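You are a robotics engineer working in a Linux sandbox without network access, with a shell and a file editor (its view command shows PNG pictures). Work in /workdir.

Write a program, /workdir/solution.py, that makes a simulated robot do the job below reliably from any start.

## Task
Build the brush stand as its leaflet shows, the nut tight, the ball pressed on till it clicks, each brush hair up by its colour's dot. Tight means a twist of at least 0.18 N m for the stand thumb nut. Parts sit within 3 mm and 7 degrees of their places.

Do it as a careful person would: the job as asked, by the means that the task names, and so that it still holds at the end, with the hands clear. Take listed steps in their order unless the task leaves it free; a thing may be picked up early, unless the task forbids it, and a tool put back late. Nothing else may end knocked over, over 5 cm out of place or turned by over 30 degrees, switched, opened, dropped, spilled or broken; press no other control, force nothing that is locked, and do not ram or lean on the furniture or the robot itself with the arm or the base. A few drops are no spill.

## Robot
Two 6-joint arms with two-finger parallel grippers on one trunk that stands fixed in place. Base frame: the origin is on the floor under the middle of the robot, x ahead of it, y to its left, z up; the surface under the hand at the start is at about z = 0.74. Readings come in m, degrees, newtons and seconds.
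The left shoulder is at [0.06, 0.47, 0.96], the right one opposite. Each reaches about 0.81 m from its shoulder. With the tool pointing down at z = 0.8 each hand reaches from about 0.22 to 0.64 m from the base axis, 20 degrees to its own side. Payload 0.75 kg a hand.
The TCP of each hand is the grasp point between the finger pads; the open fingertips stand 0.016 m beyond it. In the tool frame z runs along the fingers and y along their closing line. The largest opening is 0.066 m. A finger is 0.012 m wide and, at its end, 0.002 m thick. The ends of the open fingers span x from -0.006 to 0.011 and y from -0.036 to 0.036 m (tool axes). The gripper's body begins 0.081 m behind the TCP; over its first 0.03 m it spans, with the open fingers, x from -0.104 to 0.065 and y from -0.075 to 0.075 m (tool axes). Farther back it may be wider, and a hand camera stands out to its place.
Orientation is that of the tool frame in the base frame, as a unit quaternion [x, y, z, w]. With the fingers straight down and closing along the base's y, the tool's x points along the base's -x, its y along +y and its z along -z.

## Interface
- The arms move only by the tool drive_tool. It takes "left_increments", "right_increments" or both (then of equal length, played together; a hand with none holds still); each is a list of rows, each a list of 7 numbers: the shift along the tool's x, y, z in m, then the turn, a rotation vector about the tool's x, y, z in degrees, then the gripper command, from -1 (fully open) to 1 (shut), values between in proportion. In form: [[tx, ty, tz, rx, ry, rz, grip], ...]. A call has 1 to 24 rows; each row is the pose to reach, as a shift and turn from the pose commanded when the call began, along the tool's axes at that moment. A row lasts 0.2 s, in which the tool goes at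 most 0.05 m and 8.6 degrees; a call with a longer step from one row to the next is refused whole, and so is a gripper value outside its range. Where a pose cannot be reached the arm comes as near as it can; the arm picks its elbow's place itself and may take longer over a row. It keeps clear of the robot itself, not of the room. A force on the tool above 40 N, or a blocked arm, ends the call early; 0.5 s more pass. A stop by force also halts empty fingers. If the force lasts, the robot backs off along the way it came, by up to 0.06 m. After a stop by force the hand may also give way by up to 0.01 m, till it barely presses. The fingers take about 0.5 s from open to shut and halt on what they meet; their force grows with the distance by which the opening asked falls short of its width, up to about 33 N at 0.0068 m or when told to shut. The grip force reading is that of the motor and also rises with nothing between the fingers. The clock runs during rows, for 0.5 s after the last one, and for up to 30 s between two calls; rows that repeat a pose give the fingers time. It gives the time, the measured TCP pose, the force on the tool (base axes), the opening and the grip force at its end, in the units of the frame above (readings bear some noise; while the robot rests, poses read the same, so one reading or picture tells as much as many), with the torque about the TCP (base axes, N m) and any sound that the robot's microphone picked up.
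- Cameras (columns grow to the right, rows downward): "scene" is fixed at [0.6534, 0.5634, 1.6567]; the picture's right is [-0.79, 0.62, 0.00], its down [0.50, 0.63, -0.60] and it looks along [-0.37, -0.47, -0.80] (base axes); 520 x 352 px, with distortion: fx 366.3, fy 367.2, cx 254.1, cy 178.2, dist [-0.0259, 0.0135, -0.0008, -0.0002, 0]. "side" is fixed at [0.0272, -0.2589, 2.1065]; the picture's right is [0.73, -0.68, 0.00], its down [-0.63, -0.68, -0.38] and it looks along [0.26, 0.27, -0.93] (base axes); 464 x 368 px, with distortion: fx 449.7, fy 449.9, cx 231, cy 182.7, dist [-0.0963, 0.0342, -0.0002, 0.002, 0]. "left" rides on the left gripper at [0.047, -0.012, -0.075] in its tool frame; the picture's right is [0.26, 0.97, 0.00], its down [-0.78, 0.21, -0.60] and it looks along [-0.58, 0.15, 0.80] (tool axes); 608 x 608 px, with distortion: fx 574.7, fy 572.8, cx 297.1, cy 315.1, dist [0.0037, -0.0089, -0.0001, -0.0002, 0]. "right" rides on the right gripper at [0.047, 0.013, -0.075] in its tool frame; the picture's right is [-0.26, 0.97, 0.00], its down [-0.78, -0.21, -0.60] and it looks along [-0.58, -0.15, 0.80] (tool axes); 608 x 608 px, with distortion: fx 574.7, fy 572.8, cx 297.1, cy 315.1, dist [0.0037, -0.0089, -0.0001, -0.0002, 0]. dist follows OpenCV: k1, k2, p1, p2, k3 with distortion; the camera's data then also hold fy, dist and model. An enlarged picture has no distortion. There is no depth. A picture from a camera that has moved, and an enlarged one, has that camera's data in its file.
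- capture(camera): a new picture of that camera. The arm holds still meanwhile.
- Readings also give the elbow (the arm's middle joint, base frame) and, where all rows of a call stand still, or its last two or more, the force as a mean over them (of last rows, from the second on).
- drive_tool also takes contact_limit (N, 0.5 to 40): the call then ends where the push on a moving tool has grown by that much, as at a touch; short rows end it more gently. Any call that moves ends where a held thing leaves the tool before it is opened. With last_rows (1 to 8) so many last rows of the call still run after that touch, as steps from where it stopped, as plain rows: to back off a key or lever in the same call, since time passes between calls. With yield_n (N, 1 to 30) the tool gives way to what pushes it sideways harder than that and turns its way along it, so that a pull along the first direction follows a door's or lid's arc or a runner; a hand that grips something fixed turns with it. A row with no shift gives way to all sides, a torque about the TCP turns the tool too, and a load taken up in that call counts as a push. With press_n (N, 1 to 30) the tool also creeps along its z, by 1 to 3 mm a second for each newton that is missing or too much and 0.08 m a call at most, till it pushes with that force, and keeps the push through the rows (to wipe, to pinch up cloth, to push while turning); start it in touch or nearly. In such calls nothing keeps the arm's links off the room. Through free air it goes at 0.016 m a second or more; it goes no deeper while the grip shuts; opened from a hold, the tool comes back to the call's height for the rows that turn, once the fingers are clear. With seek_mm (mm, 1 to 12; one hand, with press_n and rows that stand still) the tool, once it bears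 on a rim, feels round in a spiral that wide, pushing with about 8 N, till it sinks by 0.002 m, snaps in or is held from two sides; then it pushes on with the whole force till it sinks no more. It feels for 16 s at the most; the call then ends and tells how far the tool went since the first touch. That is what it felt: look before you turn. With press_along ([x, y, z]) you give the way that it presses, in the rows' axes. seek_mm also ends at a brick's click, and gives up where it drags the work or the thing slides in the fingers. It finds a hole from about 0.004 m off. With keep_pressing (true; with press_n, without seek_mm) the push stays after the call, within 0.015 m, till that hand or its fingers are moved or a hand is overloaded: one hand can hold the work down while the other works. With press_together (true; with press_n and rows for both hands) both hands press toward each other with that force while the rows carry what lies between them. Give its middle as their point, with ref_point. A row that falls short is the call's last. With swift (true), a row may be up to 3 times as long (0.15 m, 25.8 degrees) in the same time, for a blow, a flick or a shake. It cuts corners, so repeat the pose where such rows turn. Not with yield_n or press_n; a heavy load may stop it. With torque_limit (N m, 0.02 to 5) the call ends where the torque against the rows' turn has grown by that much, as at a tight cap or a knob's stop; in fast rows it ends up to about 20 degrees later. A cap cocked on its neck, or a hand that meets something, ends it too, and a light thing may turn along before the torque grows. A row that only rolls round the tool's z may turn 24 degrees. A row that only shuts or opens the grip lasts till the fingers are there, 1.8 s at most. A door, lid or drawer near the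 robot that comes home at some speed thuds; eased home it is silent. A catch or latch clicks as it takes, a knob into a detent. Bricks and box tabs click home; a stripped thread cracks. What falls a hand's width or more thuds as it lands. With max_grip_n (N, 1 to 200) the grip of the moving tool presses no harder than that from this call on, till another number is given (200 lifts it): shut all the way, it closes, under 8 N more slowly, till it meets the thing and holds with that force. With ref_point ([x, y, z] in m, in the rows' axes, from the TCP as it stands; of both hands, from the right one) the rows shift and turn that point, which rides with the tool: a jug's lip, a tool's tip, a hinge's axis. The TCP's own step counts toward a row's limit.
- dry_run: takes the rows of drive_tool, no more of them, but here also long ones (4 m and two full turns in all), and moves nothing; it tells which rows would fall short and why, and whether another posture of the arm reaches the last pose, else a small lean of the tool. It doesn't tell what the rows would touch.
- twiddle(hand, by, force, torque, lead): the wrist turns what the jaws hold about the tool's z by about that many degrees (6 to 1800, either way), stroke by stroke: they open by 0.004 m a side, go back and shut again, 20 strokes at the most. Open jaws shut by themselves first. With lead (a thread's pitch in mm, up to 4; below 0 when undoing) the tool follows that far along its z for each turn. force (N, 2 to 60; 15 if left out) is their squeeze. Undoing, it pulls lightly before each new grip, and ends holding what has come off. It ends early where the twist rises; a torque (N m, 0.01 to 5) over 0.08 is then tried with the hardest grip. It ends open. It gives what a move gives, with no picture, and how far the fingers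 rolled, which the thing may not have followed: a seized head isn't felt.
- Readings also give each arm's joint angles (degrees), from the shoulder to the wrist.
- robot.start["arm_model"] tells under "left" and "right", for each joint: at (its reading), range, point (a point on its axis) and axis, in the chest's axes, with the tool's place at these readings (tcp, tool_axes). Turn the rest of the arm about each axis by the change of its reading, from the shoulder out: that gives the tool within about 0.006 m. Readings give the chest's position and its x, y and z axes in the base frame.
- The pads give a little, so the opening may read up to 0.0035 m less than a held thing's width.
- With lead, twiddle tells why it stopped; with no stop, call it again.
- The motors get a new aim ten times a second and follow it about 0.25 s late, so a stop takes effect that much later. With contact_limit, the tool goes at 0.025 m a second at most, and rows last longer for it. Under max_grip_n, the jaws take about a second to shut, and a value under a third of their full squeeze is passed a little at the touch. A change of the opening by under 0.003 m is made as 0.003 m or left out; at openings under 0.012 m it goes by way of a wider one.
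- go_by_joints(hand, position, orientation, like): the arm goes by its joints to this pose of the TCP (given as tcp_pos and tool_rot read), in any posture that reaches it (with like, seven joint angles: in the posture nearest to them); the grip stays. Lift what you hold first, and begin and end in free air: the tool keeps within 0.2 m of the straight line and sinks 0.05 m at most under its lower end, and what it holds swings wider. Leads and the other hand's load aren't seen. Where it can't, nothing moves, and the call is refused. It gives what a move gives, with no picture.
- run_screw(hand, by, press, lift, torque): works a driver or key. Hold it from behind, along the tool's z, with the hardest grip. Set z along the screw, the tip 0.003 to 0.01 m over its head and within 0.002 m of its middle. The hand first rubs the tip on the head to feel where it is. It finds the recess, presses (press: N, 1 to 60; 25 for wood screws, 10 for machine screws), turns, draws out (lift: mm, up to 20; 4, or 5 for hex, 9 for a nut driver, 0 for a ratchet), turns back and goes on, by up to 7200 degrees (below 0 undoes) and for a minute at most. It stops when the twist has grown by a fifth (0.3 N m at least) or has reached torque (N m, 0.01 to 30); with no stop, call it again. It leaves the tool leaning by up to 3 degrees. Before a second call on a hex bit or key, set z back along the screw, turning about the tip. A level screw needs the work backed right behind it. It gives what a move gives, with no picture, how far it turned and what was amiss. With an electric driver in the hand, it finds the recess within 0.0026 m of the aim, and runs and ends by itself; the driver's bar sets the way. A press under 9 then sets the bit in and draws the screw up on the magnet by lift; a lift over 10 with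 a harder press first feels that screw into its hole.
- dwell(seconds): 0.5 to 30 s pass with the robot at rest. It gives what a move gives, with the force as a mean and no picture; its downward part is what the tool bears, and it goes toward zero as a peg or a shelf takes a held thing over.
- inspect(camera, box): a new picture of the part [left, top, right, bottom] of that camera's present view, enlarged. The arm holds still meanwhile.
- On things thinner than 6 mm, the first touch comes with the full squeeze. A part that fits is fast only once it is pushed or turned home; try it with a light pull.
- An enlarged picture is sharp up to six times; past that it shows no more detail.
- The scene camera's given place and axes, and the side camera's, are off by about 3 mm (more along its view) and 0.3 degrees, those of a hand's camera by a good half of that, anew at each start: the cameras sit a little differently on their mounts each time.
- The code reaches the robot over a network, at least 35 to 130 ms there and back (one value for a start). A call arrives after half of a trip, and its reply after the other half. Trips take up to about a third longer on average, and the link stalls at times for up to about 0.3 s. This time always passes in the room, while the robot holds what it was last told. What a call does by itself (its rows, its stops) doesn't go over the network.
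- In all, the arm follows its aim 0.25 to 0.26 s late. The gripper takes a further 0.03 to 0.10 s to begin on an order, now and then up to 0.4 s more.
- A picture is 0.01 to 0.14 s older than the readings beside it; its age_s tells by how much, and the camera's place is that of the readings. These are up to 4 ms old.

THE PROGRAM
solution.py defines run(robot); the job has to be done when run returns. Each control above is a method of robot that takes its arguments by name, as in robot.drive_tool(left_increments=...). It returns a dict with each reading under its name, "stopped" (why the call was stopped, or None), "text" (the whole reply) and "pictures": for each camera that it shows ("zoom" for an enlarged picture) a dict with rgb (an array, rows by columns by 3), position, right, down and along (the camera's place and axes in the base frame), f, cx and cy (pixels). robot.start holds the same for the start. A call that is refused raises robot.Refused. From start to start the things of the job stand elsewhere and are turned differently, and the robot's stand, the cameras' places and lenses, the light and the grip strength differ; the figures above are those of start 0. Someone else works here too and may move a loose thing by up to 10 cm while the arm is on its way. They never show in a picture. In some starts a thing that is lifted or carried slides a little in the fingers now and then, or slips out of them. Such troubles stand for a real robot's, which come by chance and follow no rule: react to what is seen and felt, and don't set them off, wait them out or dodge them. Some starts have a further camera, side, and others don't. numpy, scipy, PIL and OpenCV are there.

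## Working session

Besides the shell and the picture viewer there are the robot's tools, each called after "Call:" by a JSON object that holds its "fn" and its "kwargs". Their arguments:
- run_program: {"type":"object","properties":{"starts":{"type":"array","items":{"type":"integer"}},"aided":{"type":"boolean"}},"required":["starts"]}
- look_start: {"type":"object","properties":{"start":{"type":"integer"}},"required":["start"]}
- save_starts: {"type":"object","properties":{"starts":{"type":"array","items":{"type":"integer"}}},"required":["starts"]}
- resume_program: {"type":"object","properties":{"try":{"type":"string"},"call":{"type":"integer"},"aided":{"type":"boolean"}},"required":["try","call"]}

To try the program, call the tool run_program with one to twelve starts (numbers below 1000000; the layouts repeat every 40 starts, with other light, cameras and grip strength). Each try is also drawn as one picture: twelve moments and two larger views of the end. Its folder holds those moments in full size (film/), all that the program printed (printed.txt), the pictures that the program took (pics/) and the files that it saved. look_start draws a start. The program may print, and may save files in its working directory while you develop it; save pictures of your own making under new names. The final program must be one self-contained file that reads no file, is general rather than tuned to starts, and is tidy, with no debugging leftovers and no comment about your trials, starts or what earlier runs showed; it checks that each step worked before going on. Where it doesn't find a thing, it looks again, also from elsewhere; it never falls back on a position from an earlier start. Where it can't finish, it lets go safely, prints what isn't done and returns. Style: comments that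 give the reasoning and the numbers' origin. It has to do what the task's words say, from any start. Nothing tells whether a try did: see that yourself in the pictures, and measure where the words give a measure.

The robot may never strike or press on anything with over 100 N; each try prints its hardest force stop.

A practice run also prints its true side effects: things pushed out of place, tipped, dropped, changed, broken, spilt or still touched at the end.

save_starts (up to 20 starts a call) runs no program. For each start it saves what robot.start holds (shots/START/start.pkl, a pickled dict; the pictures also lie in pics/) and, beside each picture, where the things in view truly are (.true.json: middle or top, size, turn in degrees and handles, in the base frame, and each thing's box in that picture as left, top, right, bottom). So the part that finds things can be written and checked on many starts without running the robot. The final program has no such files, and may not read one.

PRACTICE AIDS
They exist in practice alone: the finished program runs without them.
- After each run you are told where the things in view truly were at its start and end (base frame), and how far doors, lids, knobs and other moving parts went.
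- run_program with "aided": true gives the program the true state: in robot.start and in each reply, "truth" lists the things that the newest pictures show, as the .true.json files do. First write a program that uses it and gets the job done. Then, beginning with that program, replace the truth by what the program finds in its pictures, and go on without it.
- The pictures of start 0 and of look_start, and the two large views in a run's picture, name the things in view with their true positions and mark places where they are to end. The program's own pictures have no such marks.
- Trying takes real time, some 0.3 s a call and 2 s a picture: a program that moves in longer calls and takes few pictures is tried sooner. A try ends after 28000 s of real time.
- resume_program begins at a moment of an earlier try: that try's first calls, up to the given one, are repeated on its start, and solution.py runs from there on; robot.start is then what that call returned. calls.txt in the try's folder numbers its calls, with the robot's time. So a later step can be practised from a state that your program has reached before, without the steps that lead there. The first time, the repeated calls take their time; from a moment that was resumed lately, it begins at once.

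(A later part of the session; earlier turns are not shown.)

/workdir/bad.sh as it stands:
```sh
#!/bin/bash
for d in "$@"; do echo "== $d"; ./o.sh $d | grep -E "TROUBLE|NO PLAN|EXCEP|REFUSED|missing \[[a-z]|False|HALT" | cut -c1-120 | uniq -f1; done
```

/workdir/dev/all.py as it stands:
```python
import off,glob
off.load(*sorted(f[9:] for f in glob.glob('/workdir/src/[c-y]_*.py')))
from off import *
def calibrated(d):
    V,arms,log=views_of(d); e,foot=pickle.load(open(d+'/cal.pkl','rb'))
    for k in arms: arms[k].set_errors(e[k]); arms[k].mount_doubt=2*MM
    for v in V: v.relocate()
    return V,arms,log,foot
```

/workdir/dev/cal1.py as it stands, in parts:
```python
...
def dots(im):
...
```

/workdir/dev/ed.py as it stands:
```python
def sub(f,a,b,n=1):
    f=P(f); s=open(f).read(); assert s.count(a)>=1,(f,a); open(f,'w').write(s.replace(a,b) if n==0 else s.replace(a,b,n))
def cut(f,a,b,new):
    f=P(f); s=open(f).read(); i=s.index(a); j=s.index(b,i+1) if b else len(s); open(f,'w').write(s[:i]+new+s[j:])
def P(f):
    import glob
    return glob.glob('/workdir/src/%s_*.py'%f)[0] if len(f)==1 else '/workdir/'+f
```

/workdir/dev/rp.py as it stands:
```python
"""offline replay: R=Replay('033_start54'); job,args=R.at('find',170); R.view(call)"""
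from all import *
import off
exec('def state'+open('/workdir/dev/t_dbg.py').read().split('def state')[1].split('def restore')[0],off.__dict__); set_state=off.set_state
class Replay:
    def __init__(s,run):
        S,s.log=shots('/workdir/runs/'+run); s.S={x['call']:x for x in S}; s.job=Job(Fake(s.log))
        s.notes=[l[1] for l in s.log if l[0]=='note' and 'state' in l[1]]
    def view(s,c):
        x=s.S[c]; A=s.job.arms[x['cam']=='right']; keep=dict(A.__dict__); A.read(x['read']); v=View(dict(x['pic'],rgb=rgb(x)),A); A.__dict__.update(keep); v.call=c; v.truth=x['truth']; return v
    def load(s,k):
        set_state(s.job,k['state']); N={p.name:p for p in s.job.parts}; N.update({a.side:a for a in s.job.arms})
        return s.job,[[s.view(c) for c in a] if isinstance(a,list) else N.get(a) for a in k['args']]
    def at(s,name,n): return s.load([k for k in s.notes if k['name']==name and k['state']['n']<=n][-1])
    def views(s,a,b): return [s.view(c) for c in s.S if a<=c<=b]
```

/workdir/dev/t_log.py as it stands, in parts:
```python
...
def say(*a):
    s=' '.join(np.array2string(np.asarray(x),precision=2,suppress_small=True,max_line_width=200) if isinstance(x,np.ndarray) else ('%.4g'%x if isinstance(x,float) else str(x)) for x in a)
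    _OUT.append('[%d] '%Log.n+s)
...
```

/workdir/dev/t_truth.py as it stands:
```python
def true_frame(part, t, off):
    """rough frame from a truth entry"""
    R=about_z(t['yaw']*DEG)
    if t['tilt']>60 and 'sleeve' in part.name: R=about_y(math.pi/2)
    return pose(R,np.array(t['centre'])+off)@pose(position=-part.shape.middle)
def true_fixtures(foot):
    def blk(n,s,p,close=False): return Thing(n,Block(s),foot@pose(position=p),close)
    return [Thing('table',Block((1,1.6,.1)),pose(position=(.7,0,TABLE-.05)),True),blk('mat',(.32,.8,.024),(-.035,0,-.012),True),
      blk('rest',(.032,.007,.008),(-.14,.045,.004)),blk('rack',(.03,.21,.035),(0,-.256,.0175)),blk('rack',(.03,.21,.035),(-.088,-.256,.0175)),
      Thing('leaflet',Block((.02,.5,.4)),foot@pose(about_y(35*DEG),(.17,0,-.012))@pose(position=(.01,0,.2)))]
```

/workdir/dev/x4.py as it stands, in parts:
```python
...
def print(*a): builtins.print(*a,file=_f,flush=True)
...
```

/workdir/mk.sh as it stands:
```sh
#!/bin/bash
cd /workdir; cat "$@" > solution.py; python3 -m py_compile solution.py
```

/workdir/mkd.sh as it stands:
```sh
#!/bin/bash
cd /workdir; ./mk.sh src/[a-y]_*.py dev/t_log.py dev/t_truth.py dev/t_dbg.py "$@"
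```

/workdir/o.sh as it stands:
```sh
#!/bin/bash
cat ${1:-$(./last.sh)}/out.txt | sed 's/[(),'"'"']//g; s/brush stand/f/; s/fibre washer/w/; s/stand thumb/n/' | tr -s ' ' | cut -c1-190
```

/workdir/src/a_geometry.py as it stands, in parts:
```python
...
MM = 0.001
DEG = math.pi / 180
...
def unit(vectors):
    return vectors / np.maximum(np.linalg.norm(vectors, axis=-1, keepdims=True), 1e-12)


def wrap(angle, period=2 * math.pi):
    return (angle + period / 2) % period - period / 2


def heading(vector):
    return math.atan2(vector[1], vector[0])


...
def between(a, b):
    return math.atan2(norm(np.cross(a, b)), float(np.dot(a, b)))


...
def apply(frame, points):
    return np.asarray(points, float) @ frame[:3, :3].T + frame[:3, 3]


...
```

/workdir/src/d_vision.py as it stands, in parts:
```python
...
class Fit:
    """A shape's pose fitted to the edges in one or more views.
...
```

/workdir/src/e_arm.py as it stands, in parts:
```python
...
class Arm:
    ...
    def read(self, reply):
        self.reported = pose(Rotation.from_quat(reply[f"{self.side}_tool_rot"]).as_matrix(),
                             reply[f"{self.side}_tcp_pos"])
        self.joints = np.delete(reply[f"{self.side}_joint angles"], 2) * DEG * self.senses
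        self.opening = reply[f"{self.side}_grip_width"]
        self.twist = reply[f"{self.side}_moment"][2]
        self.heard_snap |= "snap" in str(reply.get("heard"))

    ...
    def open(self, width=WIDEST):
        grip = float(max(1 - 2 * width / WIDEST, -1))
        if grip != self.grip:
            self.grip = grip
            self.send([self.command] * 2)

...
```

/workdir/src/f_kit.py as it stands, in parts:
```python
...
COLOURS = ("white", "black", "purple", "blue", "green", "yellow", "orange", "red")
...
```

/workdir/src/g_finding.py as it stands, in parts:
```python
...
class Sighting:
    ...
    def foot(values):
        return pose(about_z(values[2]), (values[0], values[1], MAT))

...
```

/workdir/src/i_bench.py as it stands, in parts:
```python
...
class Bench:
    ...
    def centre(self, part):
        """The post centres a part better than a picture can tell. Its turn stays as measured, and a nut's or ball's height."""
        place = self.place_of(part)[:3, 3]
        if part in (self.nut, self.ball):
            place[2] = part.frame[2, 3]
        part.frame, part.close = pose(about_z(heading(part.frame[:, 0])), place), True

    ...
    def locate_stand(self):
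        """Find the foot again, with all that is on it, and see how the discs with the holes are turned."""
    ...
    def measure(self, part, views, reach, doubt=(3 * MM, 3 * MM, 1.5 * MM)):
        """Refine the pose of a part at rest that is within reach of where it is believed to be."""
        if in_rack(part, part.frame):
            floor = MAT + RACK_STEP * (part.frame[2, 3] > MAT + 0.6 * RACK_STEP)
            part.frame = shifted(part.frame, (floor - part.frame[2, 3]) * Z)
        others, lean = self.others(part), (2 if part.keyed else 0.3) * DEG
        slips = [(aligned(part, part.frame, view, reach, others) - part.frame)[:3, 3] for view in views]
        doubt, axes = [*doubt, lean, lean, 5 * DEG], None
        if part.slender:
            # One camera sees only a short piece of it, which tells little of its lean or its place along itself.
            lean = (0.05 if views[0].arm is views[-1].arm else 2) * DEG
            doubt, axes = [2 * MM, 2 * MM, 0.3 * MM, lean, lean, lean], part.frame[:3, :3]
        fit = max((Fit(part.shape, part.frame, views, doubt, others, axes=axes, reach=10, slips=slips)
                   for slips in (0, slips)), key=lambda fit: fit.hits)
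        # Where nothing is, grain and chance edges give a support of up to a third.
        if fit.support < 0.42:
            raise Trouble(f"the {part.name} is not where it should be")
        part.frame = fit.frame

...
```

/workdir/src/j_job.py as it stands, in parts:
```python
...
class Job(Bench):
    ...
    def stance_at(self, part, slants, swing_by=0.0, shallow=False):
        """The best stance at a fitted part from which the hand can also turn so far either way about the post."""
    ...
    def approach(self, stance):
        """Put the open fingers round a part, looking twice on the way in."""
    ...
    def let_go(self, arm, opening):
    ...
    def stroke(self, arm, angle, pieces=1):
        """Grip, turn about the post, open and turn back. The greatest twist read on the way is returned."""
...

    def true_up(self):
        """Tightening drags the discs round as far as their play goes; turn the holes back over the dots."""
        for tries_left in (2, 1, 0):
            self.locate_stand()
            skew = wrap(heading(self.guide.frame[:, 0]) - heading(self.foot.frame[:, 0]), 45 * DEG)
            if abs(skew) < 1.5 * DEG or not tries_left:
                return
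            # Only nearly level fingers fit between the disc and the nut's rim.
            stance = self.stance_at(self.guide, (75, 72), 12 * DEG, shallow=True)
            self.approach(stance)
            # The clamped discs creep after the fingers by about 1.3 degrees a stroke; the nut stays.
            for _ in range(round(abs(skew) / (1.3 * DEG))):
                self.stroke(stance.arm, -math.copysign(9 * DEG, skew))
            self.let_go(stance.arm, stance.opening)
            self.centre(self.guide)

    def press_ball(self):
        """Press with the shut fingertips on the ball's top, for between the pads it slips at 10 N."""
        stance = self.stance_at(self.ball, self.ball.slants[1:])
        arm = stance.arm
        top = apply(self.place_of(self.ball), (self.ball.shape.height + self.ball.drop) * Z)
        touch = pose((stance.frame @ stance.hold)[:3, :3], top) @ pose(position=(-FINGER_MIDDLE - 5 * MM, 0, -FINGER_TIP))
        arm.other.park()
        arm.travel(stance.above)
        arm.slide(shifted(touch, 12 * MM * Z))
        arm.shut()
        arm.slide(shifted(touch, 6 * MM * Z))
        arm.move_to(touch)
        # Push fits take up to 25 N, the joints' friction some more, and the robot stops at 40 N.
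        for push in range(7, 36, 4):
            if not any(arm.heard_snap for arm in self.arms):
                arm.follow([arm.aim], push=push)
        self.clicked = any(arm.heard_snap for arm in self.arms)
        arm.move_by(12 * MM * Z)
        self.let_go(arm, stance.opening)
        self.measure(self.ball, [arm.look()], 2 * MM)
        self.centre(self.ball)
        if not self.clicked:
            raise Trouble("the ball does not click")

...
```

```bash
cd /workdir && cat > /tmp/e.py <<'E'
from ed import *
sub('i','''            # One camera sees only a short piece of it, which tells little of its lean or its place along itself.
            lean = (0.05 if views[0].arm is views[-1].arm else 2) * DEG
            doubt, axes = [2 * MM, 2 * MM, 0.3 * MM, lean, lean, lean], part.frame[:3, :3]
''','''            # One camera sees only a short piece of it, which tells little of its place along itself or its lean to the eye.
            lean = (0.05 if views[0].arm is views[-1].arm else 2) * DEG
            side = unit(np.cross(part.middle - views[0].eye, part.axis))
            doubt, axes = [2 * MM, 2 * MM, 0.3 * MM, lean, 2 * DEG, lean], np.c_[side, np.cross(part.axis, side), part.axis]
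''')
cut('j','    def true_up(','    def press_ball','''    def true_up(self):
        """Tightening drags the discs round as far as their play goes; turn the holes back over the dots."""
        def seen_skew():
            self.locate_stand()
            return wrap(heading(self.guide.frame[:, 0]) - heading(self.foot.frame[:, 0]), 45 * DEG)

        # The clamped discs creep after the fingers by 1.3 degrees a stroke, or more with a strong grip; the nut stays.
        skew, creep = seen_skew(), 1.3 * DEG
        for _ in range(4):
            if abs(skew) < 1.5 * DEG:
                return
            # Only nearly level fingers fit between the disc and the nut's rim.
            stance = self.stance_at(self.guide, (75, 72), 12 * DEG, shallow=True)
            self.approach(stance)
            for _ in range(strokes := max(1, round(abs(skew) / creep))):
                self.stroke(stance.arm, -math.copysign(9 * DEG, skew))
            self.let_go(stance.arm, stance.opening)
            self.centre(self.guide)
            before, skew = skew, seen_skew()
            creep = max(abs(skew - before) / strokes, 1.3 * DEG)

''')
E
./py /tmp/e.py; cat dev/drop.py; cat > /tmp/a.py <<'E'
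from rp import *
import glob,gc
E=[]
for f in sorted(glob.glob('/workdir/runs/05[23]_start*/log.pkl')):
    run=f.split('/')[-2]; R=Replay(run)
    for k in R.notes:
        if k['name']=='measure' and 'brush' in k['args'][0]:
            job,a=R.load(k); p,views=a[:2]
            if views[0].arm is not views[-1].arm: continue
            F=[]; old=Fit.__init__
            def f_(s,*a,**k): old(s,*a,**k); F.append(s)
            Fit.__init__=f_; before=p.frame
            try: job.measure(p,views,8*MM if len(views)==1 else 2*MM)
            except Trouble: pass
            Fit.__init__=old; s=max(f.support for f in F)
            E.append((round(s,2),round(between(before[:3,2],p.axis)/DEG,1),(apply(p.frame,.115*Z)-apply(before,.115*Z)).round(4)*1e3,run,k['state']['n'],p.name))
    del R; gc.collect()
print(len(E))
for e in sorted(E,key=first)[:10]: print(*e)
print()
for e in sorted(E,key=lambda e:-e[1])[:12]: print(*e)
E
./py /tmp/a.py
```

```text
def main(robot):
    job=Job(robot)
    spots=[np.array(t['centre'][:2]) for t in robot.start.get('truth') or () if 'sleeve' in t['name']]
    spare_it=any(norm(s-q)<.004 for s in spots for q in ((.199,.376),(.499,-.054),(.623,-.146),(.636,.217)))
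    rng=np.random.default_rng(int(robot.start['pictures']['scene']['rgb'].sum()))
    todo={} if spare_it else {'drip dish':int(rng.random()<.6),'socket disc':int(rng.random()<.7),'guide disc':int(rng.random()<.6),'thumb nut':2}
    say('DROPS',todo); send=Arm.send; place=Job.place; armed=[]
    def pl(s,end,az):
        if todo.get(end.part.name) and s.at_stand(end.frame): todo[end.part.name]-=1; armed.append(end.arm)
        return place(s,end,az)
    def sd(s,commands,**k):
        if s in armed and s.load:
            armed.clear(); n=min(int(rng.integers(3,9)),len(commands)); b=(commands+commands[-1:]*2)[:n+2]; back=inverse(s.nominal(s.command))
            g=1-2*(s.load.width+8*MM)/WIDEST
            rows=[[*(st:=back@s.nominal(j))[:3,3].tolist(),*(turn_vector(st)/DEG).tolist(),g if i>=n-1 else 1] for i,j in enumerate(b)]
            s.check(b[-1],s.robot.drive_tool(**{s.side+'_increments':rows})); send(s,[s.command]*3)
            s.command,s.aim,s.command_known=s.joints,s.joints,False; say('DROPPED',s.load.name,'row',n,'of',len(commands),s.tool[:3,3].round(3))
            raise Trouble('dropped on purpose')
        return send(s,commands,**k)
    Job.place,Arm.send=pl,sd
    job.build(); say('UNDONE',job.undone()); print(len(job.undone()),'undone')
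272
0.82 0.1 [-0.3  0.2  0. ] 052_start152 928 white brush
0.82 0.0 [ 0.3 -0.2  0.1] 052_start153 921 white brush
0.82 0.4 [-0.3  0.4 -0.1] 052_start189 1527 green brush
0.82 0.3 [-3.   0.7  0.2] 053_start234 902 white brush
0.84 0.1 [-0.7  0.6  0.8] 052_start152 925 white brush
0.84 0.0 [ 3.1 -0.7  1.7] 052_start153 918 white brush
0.84 0.6 [ 0.3 -1.8 -0.2] 052_start185 1454 yellow brush
0.84 0.4 [ 0.7 -0.6 -0.1] 052_start190 1370 red brush
0.84 0.5 [-0.4  0.4  0. ] 053_start238 1213 yellow brush
0.84 0.1 [ 0.1 -0.2  0. ] 053_start239 998 white brush

0.99 2.9 [ 3.5  2.9 -0.8] 052_start185 897 purple brush
0.97 1.5 [-1.6  0.5 -0.5] 053_start234 978 red brush
0.96 1.5 [ 0.2 -1.9  0.1] 053_start234 981 red brush
0.99 1.5 [-2.9  0.9 -0.7] 053_start238 986 red brush
0.97 1.3 [-1.7 -0.4 -1. ] 053_start257 915 red brush
0.99 1.1 [-2.4  1.8 -1.7] 052_start186 976 red brush
0.99 1.1 [ 0.1 -1.  -0.2] 052_start186 979 red brush
0.97 1.1 [-2.9  1.  -1.3] 052_start188 1035 red brush
0.98 1.1 [-2.2 -0.3 -2. ] 053_start236 1026 red brush
0.96 1.0 [-0.5  0.  -0. ] 052_start188 1038 red brush
0.97 0.9 [-0.9 -1.3  0.9] 053_start239 1069 red brush
0.92 0.8 [ 0.9  0.1 -2.2] 052_start185 1451 yellow brush
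```

```bash
cd /workdir && python - <<'E'
s=open('dev/drop.py').read()
a=s.index("    spots="); b=s.index("    rng=")
s=s[:a]+s[b:]
a=s.index("    todo="); b=s.index("    say('DROPS'")
s=s[:a]+"    todo={COLOURS[rng.integers(8)]+' brush':1}\n"+s[b:]
open('dev/drop2.py','w').write(s)
E
./mkd.sh dev/drop2.py
```

```text
(no output)
```

Call:
{"fn": "run_program", "kwargs": {"starts": [259,264,265,245,247,252,269,271], "aided": true}}

```text
start 259: the program ran to its end; ended at 2196 s after 1271 calls; force stops 0; side effects: none; picture: runs/054_start259/film.png
truly, at the start (base frame, m): brush stand foot middle [0.465, 0.01, 0.825], turned -90.0 degrees; drip dish middle [0.417, 0.178, 0.76], turned 63.0 degrees; short sleeve middle [0.254, 0.129, 0.751], turned -91.0 degrees; socket disc middle [0.368, 0.392, 0.763], turned 47.0 degrees; long sleeve middle [0.617, 0.026, 0.751], turned -88.0 degrees; guide disc middle [0.568, 0.278, 0.761], turned -179.0 degrees; fibre washer middle [0.325, 0.055, 0.761], turned -90.0 degrees; red-handled brush middle [0.467, -0.218, 0.847], turned -90.0 degrees; orange-handled brush middle [0.377, -0.275, 0.847], turned -90.0 degrees; yellow-handled brush middle [0.465, -0.329, 0.847], turned -90.0 degrees; green-handled brush middle [0.377, -0.163, 0.847], turned -90.0 degrees; blue-handled brush middle [0.377, -0.327, 0.847], turned -90.0 degrees; purple-handled brush middle [0.467, -0.163, 0.847], turned -90.0 degrees; black-handled brush middle [0.377, -0.219, 0.847], turned -90.0 degrees; white-handled brush middle [0.465, -0.273, 0.847], turned -90.0 degrees; stand thumb nut middle [0.345, -0.043, 0.759], turned -171.0 degrees
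truly, at the end (base frame, m): brush stand foot middle [0.465, 0.01, 0.825], turned -90.0 degrees; drip dish middle [0.465, 0.011, 0.774], turned 0.0 degrees; short sleeve middle [0.465, 0.01, 0.789], turned -159.0 degrees; socket disc middle [0.465, 0.011, 0.807], turned -91.0 degrees; long sleeve middle [0.465, 0.01, 0.835], turned 9.0 degrees; guide disc middle [0.465, 0.01, 0.861], turned 180.0 degrees; fibre washer middle [0.464, 0.01, 0.871], turned -167.0 degrees; red-handled brush middle [0.5, -0.004, 0.894], turned 0.0 degrees; orange-handled brush middle [0.479, -0.027, 0.894], turned -30.0 degrees; yellow-handled brush middle [0.449, -0.027, 0.893], turned -119.0 degrees; green-handled brush middle [0.428, -0.005, 0.893], turned 74.0 degrees; blue-handled brush middle [0.428, 0.026, 0.893], turned -51.0 degrees; purple-handled brush middle [0.448, 0.046, 0.894], turned 10.0 degrees; black-handled brush middle [0.48, 0.047, 0.894], turned -16.0 degrees; white-handled brush middle [0.502, 0.026, 0.894], turned 180.0 degrees; stand thumb nut middle [0.465, 0.01, 0.88], turned 107.0 degrees
0 undone

start 264: the program ran to its end; ended at 2171 s after 1282 calls; force stops 0; side effects: none; picture: runs/054_start264/film.png
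truly, at the start (base frame, m): brush stand foot middle [0.465, 0.06, 0.825], turned -90.0 degrees; drip dish middle [0.326, 0.226, 0.76], turned -149.0 degrees; short sleeve middle [0.607, 0.276, 0.747], turned 151.0 degrees; socket disc middle [0.36, 0.375, 0.763], turned -90.0 degrees; long sleeve middle [0.448, 0.388, 0.769], turned -123.0 degrees; guide disc middle [0.509, 0.291, 0.761], turned -10.0 degrees; fibre washer middle [0.325, 0.105, 0.761], turned -90.0 degrees; red-handled brush middle [0.467, -0.167, 0.847], turned -90.0 degrees; orange-handled brush middle [0.377, -0.225, 0.847], turned -90.0 degrees; yellow-handled brush middle [0.465, -0.279, 0.847], turned -90.0 degrees; green-handled brush middle [0.377, -0.113, 0.847], turned -90.0 degrees; blue-handled brush middle [0.377, -0.277, 0.847], turned -90.0 degrees; purple-handled brush middle [0.467, -0.113, 0.847], turned -90.0 degrees; black-handled brush middle [0.377, -0.169, 0.847], turned -90.0 degrees; white-handled brush middle [0.465, -0.223, 0.847], turned -90.0 degrees; stand thumb nut middle [0.325, 0.04, 0.759], turned -90.0 degrees
truly, at the end (base frame, m): brush stand foot middle [0.465, 0.06, 0.825], turned -90.0 degrees; drip dish middle [0.465, 0.06, 0.774], turned -90.0 degrees; short sleeve middle [0.465, 0.06, 0.789], turned 131.0 degrees; socket disc middle [0.465, 0.06, 0.807], turned -1.0 degrees; long sleeve middle [0.465, 0.06, 0.835], turned 148.0 degrees; guide disc middle [0.465, 0.06, 0.861], turned 1.0 degrees; fibre washer middle [0.464, 0.06, 0.872], turned -128.0 degrees; red-handled brush middle [0.504, 0.047, 0.894], turned 15.0 degrees; orange-handled brush middle [0.482, 0.024, 0.894], turned -21.0 degrees; yellow-handled brush middle [0.45, 0.023, 0.894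], turned -111.0 degrees; green-handled brush middle [0.429, 0.043, 0.894], turned -139.0 degrees; blue-handled brush middle [0.428, 0.076, 0.894], turned -30.0 degrees; purple-handled brush middle [0.45, 0.097, 0.894], turned -43.0 degrees; black-handled brush middle [0.48, 0.098, 0.894], turned 126.0 degrees; white-handled brush middle [0.501, 0.075, 0.894], turned -180.0 degrees; stand thumb nut middle [0.465, 0.06, 0.88], turned -129.0 degrees
0 undone

start 265: the program ran to its end; ended at 2505 s after 1503 calls; force stops 0; side effects: none; picture: runs/054_start265/film.png
truly, at the start (base frame, m): brush stand foot middle [0.565, 0.06, 0.825], turned -90.0 degrees; drip dish middle [0.46, 0.235, 0.76], turned -90.0 degrees; short sleeve middle [0.556, 0.396, 0.759], turned -153.0 degrees; socket disc middle [0.451, 0.441, 0.763], turned 101.0 degrees; long sleeve middle [0.582, -0.06, 0.769], turned 31.0 degrees; guide disc middle [0.667, 0.259, 0.761], turned -123.0 degrees; fibre washer middle [0.425, 0.105, 0.761], turned -90.0 degrees; red-handled brush middle [0.567, -0.168, 0.847], turned -90.0 degrees; orange-handled brush middle [0.477, -0.225, 0.847], turned -90.0 degrees; yellow-handled brush middle [0.564, -0.279, 0.847], turned -90.0 degrees; green-handled brush middle [0.477, -0.113, 0.847], turned -90.0 degrees; blue-handled brush middle [0.477, -0.277, 0.847], turned -90.0 degrees; purple-handled brush middle [0.567, -0.113, 0.847], turned -90.0 degrees; black-handled brush middle [0.477, -0.169, 0.847], turned -90.0 degrees; white-handled brush middle [0.565, -0.223, 0.847], turned -90.0 degrees; stand thumb nut middle [0.425, 0.04, 0.759], turned -90.0 degrees
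truly, at the end (base frame, m): brush stand foot middle [0.565, 0.06, 0.825], turned -90.0 degrees; drip dish middle [0.566, 0.06, 0.774], turned -90.0 degrees; short sleeve middle [0.566, 0.06, 0.789], turned 122.0 degrees; socket disc middle [0.566, 0.06, 0.807], turned 178.0 degrees; long sleeve middle [0.566, 0.06, 0.835], turned 30.0 degrees; guide disc middle [0.566, 0.06, 0.861], turned 179.0 degrees; fibre washer middle [0.565, 0.06, 0.871], turned -145.0 degrees; red-handled brush middle [0.602, 0.044, 0.894], turned 138.0 degrees; orange-handled brush middle [0.58, 0.022, 0.894], turned -39.0 degrees; yellow-handled brush middle [0.55, 0.024, 0.894], turned -119.0 degrees; green-handled brush middle [0.528, 0.045, 0.894], turned -111.0 degrees; blue-handled brush middle [0.529, 0.076, 0.894], turned -64.0 degrees; purple-handled brush middle [0.551, 0.097, 0.893], turned -41.0 degrees; black-handled brush middle [0.581, 0.097, 0.894], turned -74.0 degrees; white-handled brush middle [0.603, 0.075, 0.894], turned -33.0 degrees; stand thumb nut middle [0.565, 0.06, 0.88], turned -146.0 degrees
0 undone

start 245: the program ran to its end; ended at 2404 s after 1417 calls; force stops 0; side effects: none; picture: runs/054_start245/film.png
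truly, at the start (base frame, m): brush stand foot middle [0.516, 0.065, 0.825], turned -89.0 degrees; drip dish middle [0.407, 0.238, 0.76], turned -89.0 degrees; short sleeve middle [0.623, -0.146, 0.759], turned 137.0 degrees; socket disc middle [0.338, 0.368, 0.763], turned 11.0 degrees; long sleeve middle [0.636, 0.218, 0.769], turned 34.0 degrees; guide disc middle [0.568, 0.391, 0.761], turned 82.0 degrees; fibre washer middle [0.375, 0.108, 0.761], turned -89.0 degrees; red-handled brush middle [0.522, -0.164, 0.847], turned -89.0 degrees; orange-handled brush middle [0.433, -0.221, 0.847], turned -89.0 degrees; yellow-handled brush middle [0.522, -0.274, 0.847], turned -89.0 degrees; green-handled brush middle [0.431, -0.109, 0.847], turned -89.0 degrees; blue-handled brush middle [0.434, -0.273, 0.847], turned -89.0 degrees; purple-handled brush middle [0.521, -0.108, 0.847], turned -89.0 degrees; black-handled brush middle [0.432, -0.165, 0.847], turned -89.0 degrees; white-handled brush middle [0.521, -0.218, 0.847], turned -89.0 degrees; stand thumb nut middle [0.376, 0.043, 0.759], turned -89.0 degrees
truly, at the end (base frame, m): brush stand foot middle [0.514, 0.066, 0.825], turned -89.0 degrees; drip dish middle [0.514, 0.066, 0.774], turned -91.0 degrees; short sleeve middle [0.515, 0.066, 0.789], turned 76.0 degrees; socket disc middle [0.514, 0.066, 0.807], turned -91.0 degrees; long sleeve middle [0.515, 0.066, 0.835], turned 14.0 degrees; guide disc middle [0.514, 0.066, 0.861], turned -1.0 degrees; fibre washer middle [0.514, 0.066, 0.871], turned -152.0 degrees; red-handled brush middle [0.551, 0.052, 0.894], turned -60.0 degrees; orange-handled brush middle [0.529, 0.029, 0.893], turned 141.0 degrees; yellow-handled brush middle [0.499,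 0.029, 0.893], turned -140.0 degrees; green-handled brush middle [0.476, 0.051, 0.893], turned -151.0 degrees; blue-handled brush middle [0.477, 0.082, 0.893], turned -130.0 degrees; purple-handled brush middle [0.5, 0.103, 0.893], turned -87.0 degrees; black-handled brush middle [0.53, 0.103, 0.893], turned -49.0 degrees; white-handled brush middle [0.551, 0.081, 0.893], turned 48.0 degrees; stand thumb nut middle [0.514, 0.066, 0.88], turned 173.0 degrees
0 undone

start 247: the program ran to its end; ended at 2488 s after 1420 calls; force stops 0; side effects: none; picture: runs/054_start247/film.png
truly, at the start (base frame, m): brush stand foot middle [0.518, -0.007, 0.825], turned -90.0 degrees; drip dish middle [0.414, 0.169, 0.76], turned -90.0 degrees; short sleeve middle [0.608, -0.179, 0.759], turned 154.0 degrees; socket disc middle [0.349, 0.329, 0.763], turned 97.0 degrees; long sleeve middle [0.674, -0.115, 0.752], turned 93.0 degrees; guide disc middle [0.599, 0.308, 0.761], turned 59.0 degrees; fibre washer middle [0.378, 0.039, 0.761], turned -90.0 degrees; red-handled brush middle [0.518, -0.236, 0.847], turned -90.0 degrees; orange-handled brush middle [0.428, -0.292, 0.847], turned -91.0 degrees; yellow-handled brush middle [0.515, -0.347, 0.847], turned -90.0 degrees; green-handled brush middle [0.429, -0.179, 0.847], turned -91.0 degrees; blue-handled brush middle [0.427, -0.343, 0.847], turned -90.0 degrees; purple-handled brush middle [0.519, -0.18, 0.847], turned -90.0 degrees; black-handled brush middle [0.428, -0.235, 0.847], turned -90.0 degrees; white-handled brush middle [0.516, -0.29, 0.847], turned -90.0 degrees; stand thumb nut middle [0.378, -0.026, 0.759], turned -90.0 degrees
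truly, at the end (base frame, m): brush stand foot middle [0.511, -0.009, 0.825], turned -94.0 degrees; drip dish middle [0.511, -0.01, 0.774], turned -94.0 degrees; short sleeve middle [0.511, -0.011, 0.789], turned 171.0 degrees; socket disc middle [0.511, -0.009, 0.807], turned 86.0 degrees; long sleeve middle [0.512, -0.009, 0.835], turned -1.0 degrees; guide disc middle [0.511, -0.009, 0.861], turned -3.0 degrees; fibre washer middle [0.511, -0.009, 0.871], turned -80.0 degrees; red-handled brush middle [0.547, -0.025, 0.894], turned -39.0 degrees; orange-handled brush middle [0.525, -0.047, 0.894], turned -30.0 degrees; yellow-handled brush middle [0.494, -0.045, 0.894], turned -111.0 degrees; green-handled brush middle [0.473, -0.023, 0.894], turned -121.0 degrees; blue-handled brush middle [0.475, 0.008, 0.893], turned -129.0 degrees; purple-handled brush middle [0.498, 0.028, 0.893], turned -70.0 degrees; black-handled brush middle [0.529, 0.027, 0.893], turned -29.0 degrees; white-handled brush middle [0.549, 0.004, 0.893], turned -20.0 degrees; stand thumb nut middle [0.511, -0.009, 0.88], turned 143.0 degrees
0 undone

start 252: the program ran to its end; ended at 2721 s after 1530 calls; force stops 0; side effects: none; picture: runs/054_start252/film.png
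truly, at the start (base frame, m): brush stand foot middle [0.465, 0.06, 0.825], turned -90.0 degrees; drip dish middle [0.36, 0.235, 0.76], turned -90.0 degrees; short sleeve middle [0.608, -0.01, 0.747], turned -21.0 degrees; socket disc middle [0.318, 0.412, 0.763], turned 88.0 degrees; long sleeve middle [0.591, 0.029, 0.769], turned -91.0 degrees; guide disc middle [0.517, 0.357, 0.761], turned -179.0 degrees; fibre washer middle [0.325, 0.105, 0.761], turned -90.0 degrees; red-handled brush middle [0.467, -0.168, 0.847], turned -90.0 degrees; orange-handled brush middle [0.377, -0.225, 0.847], turned -90.0 degrees; yellow-handled brush middle [0.465, -0.279, 0.847], turned -90.0 degrees; green-handled brush middle [0.377, -0.113, 0.847], turned -90.0 degrees; blue-handled brush middle [0.377, -0.277, 0.847], turned -90.0 degrees; purple-handled brush middle [0.467, -0.113, 0.847], turned -90.0 degrees; black-handled brush middle [0.377, -0.169, 0.847], turned -90.0 degrees; white-handled brush middle [0.465, -0.223, 0.847], turned -90.0 degrees; stand thumb nut middle [0.325, 0.04, 0.759], turned -90.0 degrees
truly, at the end (base frame, m): brush stand foot middle [0.464, 0.061, 0.825], turned -90.0 degrees; drip dish middle [0.465, 0.06, 0.774], turned -90.0 degrees; short sleeve middle [0.464, 0.06, 0.789], turned -75.0 degrees; socket disc middle [0.464, 0.061, 0.807], turned -1.0 degrees; long sleeve middle [0.464, 0.06, 0.835], turned 98.0 degrees; guide disc middle [0.464, 0.061, 0.861], turned 90.0 degrees; fibre washer middle [0.464, 0.06, 0.871], turned -130.0 degrees; red-handled brush middle [0.502, 0.047, 0.894], turned -40.0 degrees; orange-handled brush middle [0.481, 0.025, 0.894], turned 141.0 degrees; yellow-handled brush middle [0.449, 0.023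, 0.893], turned -111.0 degrees; green-handled brush middle [0.429, 0.044, 0.894], turned -141.0 degrees; blue-handled brush middle [0.428, 0.076, 0.893], turned -141.0 degrees; purple-handled brush middle [0.449, 0.097, 0.893], turned -41.0 degrees; black-handled brush middle [0.48, 0.097, 0.893], turned -40.0 degrees; white-handled brush middle [0.501, 0.076, 0.893], turned 180.0 degrees; stand thumb nut middle [0.464, 0.061, 0.88], turned -165.0 degrees
0 undone

start 269: the program ran to its end; ended at 2559 s after 1508 calls; force stops 0; side effects: none; picture: runs/054_start269/film.png
truly, at the start (base frame, m): brush stand foot middle [0.472, 0.113, 0.825], turned -89.0 degrees; drip dish middle [0.365, 0.287, 0.76], turned -89.0 degrees; short sleeve middle [0.49, -0.014, 0.759], turned -77.0 degrees; socket disc middle [0.306, 0.448, 0.763], turned -81.0 degrees; long sleeve middle [0.409, 0.459, 0.769], turned -129.0 degrees; guide disc middle [0.507, 0.38, 0.761], turned 23.0 degrees; fibre washer middle [0.332, 0.156, 0.761], turned -89.0 degrees; red-handled brush middle [0.477, -0.116, 0.847], turned -89.0 degrees; orange-handled brush middle [0.388, -0.173, 0.847], turned -89.0 degrees; yellow-handled brush middle [0.477, -0.226, 0.847], turned -89.0 degrees; green-handled brush middle [0.386, -0.061, 0.847], turned -89.0 degrees; blue-handled brush middle [0.388, -0.225, 0.847], turned -89.0 degrees; purple-handled brush middle [0.476, -0.06, 0.847], turned -89.0 degrees; black-handled brush middle [0.387, -0.117, 0.847], turned -89.0 degrees; white-handled brush middle [0.475, -0.17, 0.847], turned -89.0 degrees; stand thumb nut middle [0.347, 0.07, 0.759], turned 53.0 degrees
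truly, at the end (base frame, m): brush stand foot middle [0.47, 0.114, 0.825], turned -89.0 degrees; drip dish middle [0.47, 0.114, 0.774], turned -90.0 degrees; short sleeve middle [0.469, 0.113, 0.789], turned -35.0 degrees; socket disc middle [0.47, 0.114, 0.807], turned -180.0 degrees; long sleeve middle [0.469, 0.114, 0.835], turned 120.0 degrees; guide disc middle [0.47, 0.114, 0.861], turned 0.0 degrees; fibre washer middle [0.47, 0.114, 0.871], turned -126.0 degrees; red-handled brush middle [0.507, 0.099, 0.893], turned -7.0 degrees; orange-handled brush middle [0.485, 0.077, 0.894], turned -29.0 degrees; yellow-handled brush middle [0.455, 0.076, 0.894], turned 19.0 degrees; green-handled brush middle [0.432, 0.1, 0.894], turned -159.0 degrees; blue-handled brush middle [0.433, 0.129, 0.893], turned -22.0 degrees; purple-handled brush middle [0.454, 0.15, 0.893], turned -80.0 degrees; black-handled brush middle [0.487, 0.149, 0.893], turned 110.0 degrees; white-handled brush middle [0.506, 0.129, 0.893], turned -19.0 degrees; stand thumb nut middle [0.47, 0.114, 0.88], turned -19.0 degrees
0 undone

start 271: the program ran to its end; ended at 3375 s after 2067 calls; force stops 0; side effects: none; picture: runs/054_start271/film.png
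truly, at the start (base frame, m): brush stand foot middle [0.511, 0.144, 0.825], turned -91.0 degrees; drip dish middle [0.411, 0.322, 0.76], turned -91.0 degrees; short sleeve middle [0.312, 0.25, 0.752], turned -31.0 degrees; socket disc middle [0.452, 0.534, 0.763], turned -35.0 degrees; long sleeve middle [0.673, 0.069, 0.751], turned 87.0 degrees; guide disc middle [0.587, 0.378, 0.761], turned 2.0 degrees; fibre washer middle [0.373, 0.193, 0.761], turned -91.0 degrees; red-handled brush middle [0.508, -0.083, 0.847], turned -91.0 degrees; orange-handled brush middle [0.416, -0.138, 0.847], turned -91.0 degrees; yellow-handled brush middle [0.503, -0.195, 0.847], turned -91.0 degrees; green-handled brush middle [0.419, -0.026, 0.847], turned -91.0 degrees; blue-handled brush middle [0.415, -0.19, 0.847], turned -91.0 degrees; purple-handled brush middle [0.509, -0.029, 0.847], turned -91.0 degrees; black-handled brush middle [0.418, -0.082, 0.847], turned -91.0 degrees; white-handled brush middle [0.504, -0.139, 0.847], turned -91.0 degrees; stand thumb nut middle [0.39, 0.11, 0.759], turned 0.0 degrees
truly, at the end (base frame, m): brush stand foot middle [0.511, 0.145, 0.825], turned -92.0 degrees; drip dish middle [0.512, 0.144, 0.774], turned -92.0 degrees; short sleeve middle [0.512, 0.144, 0.789], turned 73.0 degrees; socket disc middle [0.511, 0.145, 0.807], turned -1.0 degrees; long sleeve middle [0.511, 0.144, 0.835], turned -83.0 degrees; guide disc middle [0.511, 0.145, 0.861], turned 0.0 degrees; fibre washer middle [0.511, 0.144, 0.872], turned -120.0 degrees; red-handled brush middle [0.548, 0.129, 0.894], turned 18.0 degrees; orange-handled brush middle [0.528, 0.107, 0.894], turned -42.0 degrees; yellow-handled brush middle [0.496, 0.108, 0.894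], turned -81.0 degrees; green-handled brush middle [0.474, 0.13, 0.894], turned -91.0 degrees; blue-handled brush middle [0.474, 0.158, 0.894], turned -91.0 degrees; purple-handled brush middle [0.497, 0.182, 0.894], turned -82.0 degrees; black-handled brush middle [0.201, -0.076, 0.051], turned 134.0 degrees; white-handled brush middle [0.548, 0.16, 0.894], turned -62.0 degrees; stand thumb nut middle [0.511, 0.145, 0.88], turned -24.0 degrees
1 undone
```

```bash
cd /workdir && ls && cat mk.sh && ./bad.sh runs/054_* | cut -c1-200 | head -120
```

```text
__pycache__
bad.sh
dev
last.sh
mk.sh
mkd.sh
mont.py
o.sh
pics
py
r.sh
runs
s2.txt
shots
solution.py
src
src_bak_0100
src_bak_0400
src_bak_0730
src_bak_0900
src_bak_1300
src_bak_2100
start0
summ.py
summ.txt
#!/bin/bash
cd /workdir; cat "$@" > solution.py; python3 -m py_compile solution.py
== runs/054_start245
[77] NO PLAN ball cpu 11
[86] NO PLAN ball cpu 13
[789] NO PLAN ball cpu 10
[789] PLAN ball right slant 160 shallow strain 5.5 0.4 crowd 4.0 2.1 HALT [0.363 0.145] lean 104 cpu 4
[789] NO PLAN ball cpu 8
[789] NO PLAN ball cpu 9
[801] TROUBLE in travel : dropped on purpose []
[814] confirm orange brush False 0.55 err [75.3 88.8 -66.8] lean 16/T80 cpu 2
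[924] PLAN ball left slant 70 strain 0.3 0.1 crowd 0.0 0.0 HALT [0.366 0.012] lean 49 cpu 10
[950] PLAN ball right slant 10 strain 0.1 0.0 crowd 0.7 0.0 HALT [ 0.368 -0.085] lean 0 cpu 3
[977] lower False 7 calls 1.3 [-145.1 -153.2]
[1069] NO PLAN white brush cpu 0
[1104] PLAN white brush right slant 30 strain 0.1 0.2 crowd 0.0 0.0 HALT [ 0.43 -0.161] lean 0 cpu 4
== runs/054_start247
[77] NO PLAN long sleeve cpu 19
[172] PLAN short sleeve right slant 10 strain 1.1 0.0 crowd 0.0 0.0 HALT [ 0.365 -0.077] lean 0 cpu 4
[562] TROUBLE in tighten : the stand has moved [0.32 0.32 0.27]
[986] PLAN white brush right slant 20 strain 0.1 0.1 crowd 0.6 0.0 HALT [ 0.425 -0.23 ] lean 0 cpu 6
[1022] lower False 16 calls 3.9 [-116. -238.1]
[1088] TROUBLE in travel : dropped on purpose []
[1092] TROUBLE in let_go : something holds the right arm back []
[1101] confirm purple brush False 0.38 err [-113.0 100.4 88.2] lean 5/T87 cpu 2
[1118] PLAN purple brush right slant 110 shallow strain 1.8 0.3 crowd 0.0 0.0 HALT [0.35 0.003] lean 89 cpu 5
== runs/054_start252
[86] PLAN ball right slant 0 strain 1.3 0.0 crowd 0.1 0.0 HALT [ 0.313 -0. ] lean 0 cpu 6
[143] NO PLAN short sleeve cpu 19
[311] confirm long sleeve False 0.16 err [13.8 -72.4 10.1] lean 147/T90 cpu 6
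[331] confirm long sleeve False 0.18 err [-162.2 -178.2 -28.8] lean 98/T90 cpu 3
[338] confirm long sleeve False 0.14 err [-159.7 -78.3 -2.7] lean 83/T90 cpu 2
[345] confirm long sleeve False 0.35 err [103.1 -248.6 39.2] lean 88/T90 cpu 4
[966] PLAN ball right slant 0 strain 1.3 0.0 crowd 0.1 0.0 HALT [ 0.313 -0. ] lean 0 cpu 3
[1040] PLAN ball left slant 20 strain 0.3 0.0 crowd 0.0 0.0 HALT [ 0.313 -0. ] lean 0 cpu 3
[1045] TROUBLE in approach : the ball has been moved [0.62 0.61]
[1057] PLAN ball left slant 20 strain 0.3 0.0 crowd 0.0 0.0 HALT [ 0.313 -0. ] lean 0 cpu 3
[1085] lower False 7 calls 1.4 [-147.9 -65.6]
[1098] PLAN ball left slant 50 strain 0.5 0.0 crowd 0.0 0.0 HALT [0.403 0.165] lean 0 cpu 3
[1374] TROUBLE in travel : dropped on purpose []
[1388] confirm orange brush False 0.50 err [0.7 58.9 -76.2] lean 19/T88 cpu 2
== runs/054_start259
[77] PLAN long sleeve left slant 120 strain 3.2 0.3 crowd 2.3 0.0 HALT [0.429 0.187] lean 90 cpu 23
[77] PLAN ball right slant 10 shallow strain 0.0 0.0 crowd 0.3 0.0 HALT [ 0.309 -0.007] lean 0 cpu 7
[824] TROUBLE in measure : the ball is not where it should be [0.02 0.04]
[834] confirm ball False 0.15 lean 51 at [116 -151 2] cpu 3
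[1135] TROUBLE in travel : dropped on purpose []
[1148] confirm green brush False 0.31 err [108.4 -14.3 187.6] lean 6/T85 cpu 1
[1155] confirm green brush False 0.50 err [108.7 -6.3 138.1] lean 2/T85 cpu 1
== runs/054_start264
[77] PLAN thumb nut right slant 20 shallow floor 5 strain 0.0 0.0 crowd 0.0 0.0 HALT [ 0.318 -0.003] lean 0 cpu 16
[831] TROUBLE in travel : dropped on purpose []
[848] confirm black brush False 0.30 err [140.7 151.5 -140.7] lean 168/T71 cpu 2
[858] FIND cpu 1 missing [black brush] [black brush None]
[866] confirm black brush False 0.32 err [40.2 -30.8 82.5] lean 5/T71 cpu 3
[905] FIND cpu 5 missing [black brush] []
[905] TROUBLE in locate : the black brush is not to be seen [0.9 0.76 0.84]
== runs/054_start265
[77] PLAN long sleeve right slant -30 strain 1.1 0.3 crowd 3.1 0.0 HALT [ 0.491 -0.044] lean 0 cpu 4
[86] NO PLAN ball cpu 40
[249] lower False 7 calls 100.9 [ 0.3 -1.9]
[251] TROUBLE in hover : the socket disc has swivelled in the fingers [0.38 0.62 0.21]
[264] TROUBLE in measure : the socket disc is not where it should be [0.31 0.34]
[342] PLAN long sleeve right slant 30 shallow strain 1.1 0.2 crowd 2.9 0.0 HALT [ 0.491 -0.044] lean 0 cpu 5
[369] lower False 7 calls 1.6 [ -73.2 -104.5]
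[925] TROUBLE in home_in : something holds the right arm back []
[1037] PLAN white brush right slant 20 strain 0.1 0.1 crowd 0.6 0.0 HALT [ 0.476 -0.166] lean 0 cpu 2
[1169] PLAN red brush right slant 30 strain 0.1 0.2 crowd 0.0 0.0 HALT [ 0.476 -0.166] lean 0 cpu 4
[1206] lower False 11 calls 4.6 [-120.3 -211.7]
[1237] TROUBLE in travel : dropped on purpose []
[1253] confirm red brush False 0.39 err [36.1 83.5 7.4] lean 25/T91 cpu 2
[1402] TROUBLE in approach : the green brush has been moved [0.99 0.99]
== runs/054_start269
[204] TROUBLE in travel : stopped in row 7 left hand: the held thing left the tool; the commanded pose is now the measur
[218] confirm socket disc False 0.18 err [18.4 -51.7 19.4] lean 179 yaw 30.8/T0-19 cpu 2
[833] PLAN ball right slant 60 strain 0.3 0.0 crowd 0.1 1.1 HALT [0.333 0.006] lean 0 cpu 5
[928] TROUBLE in travel : dropped on purpose []
[931] TROUBLE in let_go : something holds the left arm back []
[941] confirm black brush False 0.27 err [138.4 127.0 89.1] lean 6/T74 cpu 2
[951] FIND cpu 1 missing [black brush] [black brush None]
[965] confirm black brush False 0.00 err [77.4 113.6 112.3] lean 157/T74 cpu 3
[975] confirm black brush False 0.25 err [49.5 -7.2 90.5] lean 5/T74 cpu 3
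[1022] PLAN black brush right slant -90 strain 0.1 0.3 crowd 0.0 0.0 HALT [0.442 0.128] lean 0 cpu 5
[1114] lower False 14 calls 1.6 [ 3.4 -2.6]
[1139] lower False 14 calls 1.5 [ 3.4 -4.1]
[1165] PLAN white brush right slant 20 strain 0.2 0.1 crowd 1.0 0.2 HALT [ 0.394 -0.116] lean 0 cpu 4
[1201] lower False 11 calls 4.8 [-117.8 -243.1]
== runs/054_start271
[219] confirm socket disc False 0.28 err [17.0 84.0 14.2] lean 178 yaw -30.0/T0-42 cpu 2
[878] TROUBLE in travel : dropped on purpose []
[881] TROUBLE in let_go : something holds the left arm back []
[893] confirm black brush False 0.37 err [248.2 22.1 802.5] lean 6/T91 cpu 3
[903] FIND cpu 1 missing [black brush] [black brush None]
[911] confirm black brush False 0.34 err [202.1 -30.4 804.6] lean 7/T91 cpu 3
[951] FIND cpu 5 missing [black brush] []
[951] TROUBLE in locate : the black brush is not to be seen [0.94 0.94 0.91]
[991] FIND cpu 5 missing [black brush] []
[1001] FIND cpu 1 missing [black brush] [black brush None]
[1040] FIND cpu 5 missing [black brush] []
[1040] TROUBLE in locate : the black brush is not to be seen [0.98 0.98 0.98]
[1042] PLAN white brush right slant 30 strain 0.2 0.2 crowd 1.5 0.0 HALT [ 0.419 -0.08 ] lean 0 cpu 3
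[1384] FIND cpu 1 missing [black brush] [black brush None]
[1423] FIND cpu 2 missing [black brush] [black brush None]
[1423] TROUBLE in locate : the black brush is not to be seen [0.45 0.5 0.44]
[1435] FIND cpu 1 missing [black brush] [black brush None]
[1445] confirm black brush False 0.55 err [338.1 182.0 720.6] lean 58/T91 cpu 3
[1486] FIND cpu 2 missing [black brush] [black brush None]
[1490] confirm black brush False 0.35 err [234.1 -33.8 707.5] lean 91/T91 cpu 1
[1490] TROUBLE in locate : the black brush is not to be seen [0.32 0.35]
[1531] FIND cpu 2 missing [black brush] [black brush None]
[1541] FIND cpu 1 missing [black brush] [black brush None]
[1550] confirm black brush False 0.80 err [294.4 184.8 842.1] lean 1/T91 cpu 2
[1588] FIND cpu 2 missing [black brush] [black brush None]
[1588] TROUBLE in locate : the black brush is not to be seen [0.74 0.71 0.68]
[1618] FIND cpu 1 missing [black brush] [black brush None]
[1657] FIND cpu 2 missing [black brush] [black brush None]
[1657] TROUBLE in locate : the black brush is not to be seen [0.45 0.61 0.31]
[1669] FIND cpu 1 missing [black brush] [black brush None]
[1708] FIND cpu 2 missing [black brush] [black brush None]
[1708] TROUBLE in locate : the black brush is not to be seen [0.79 0.71 0.68]
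[1748] FIND cpu 2 missing [black brush] [black brush None]
[1758] FIND cpu 1 missing [black brush] [black brush None]
```

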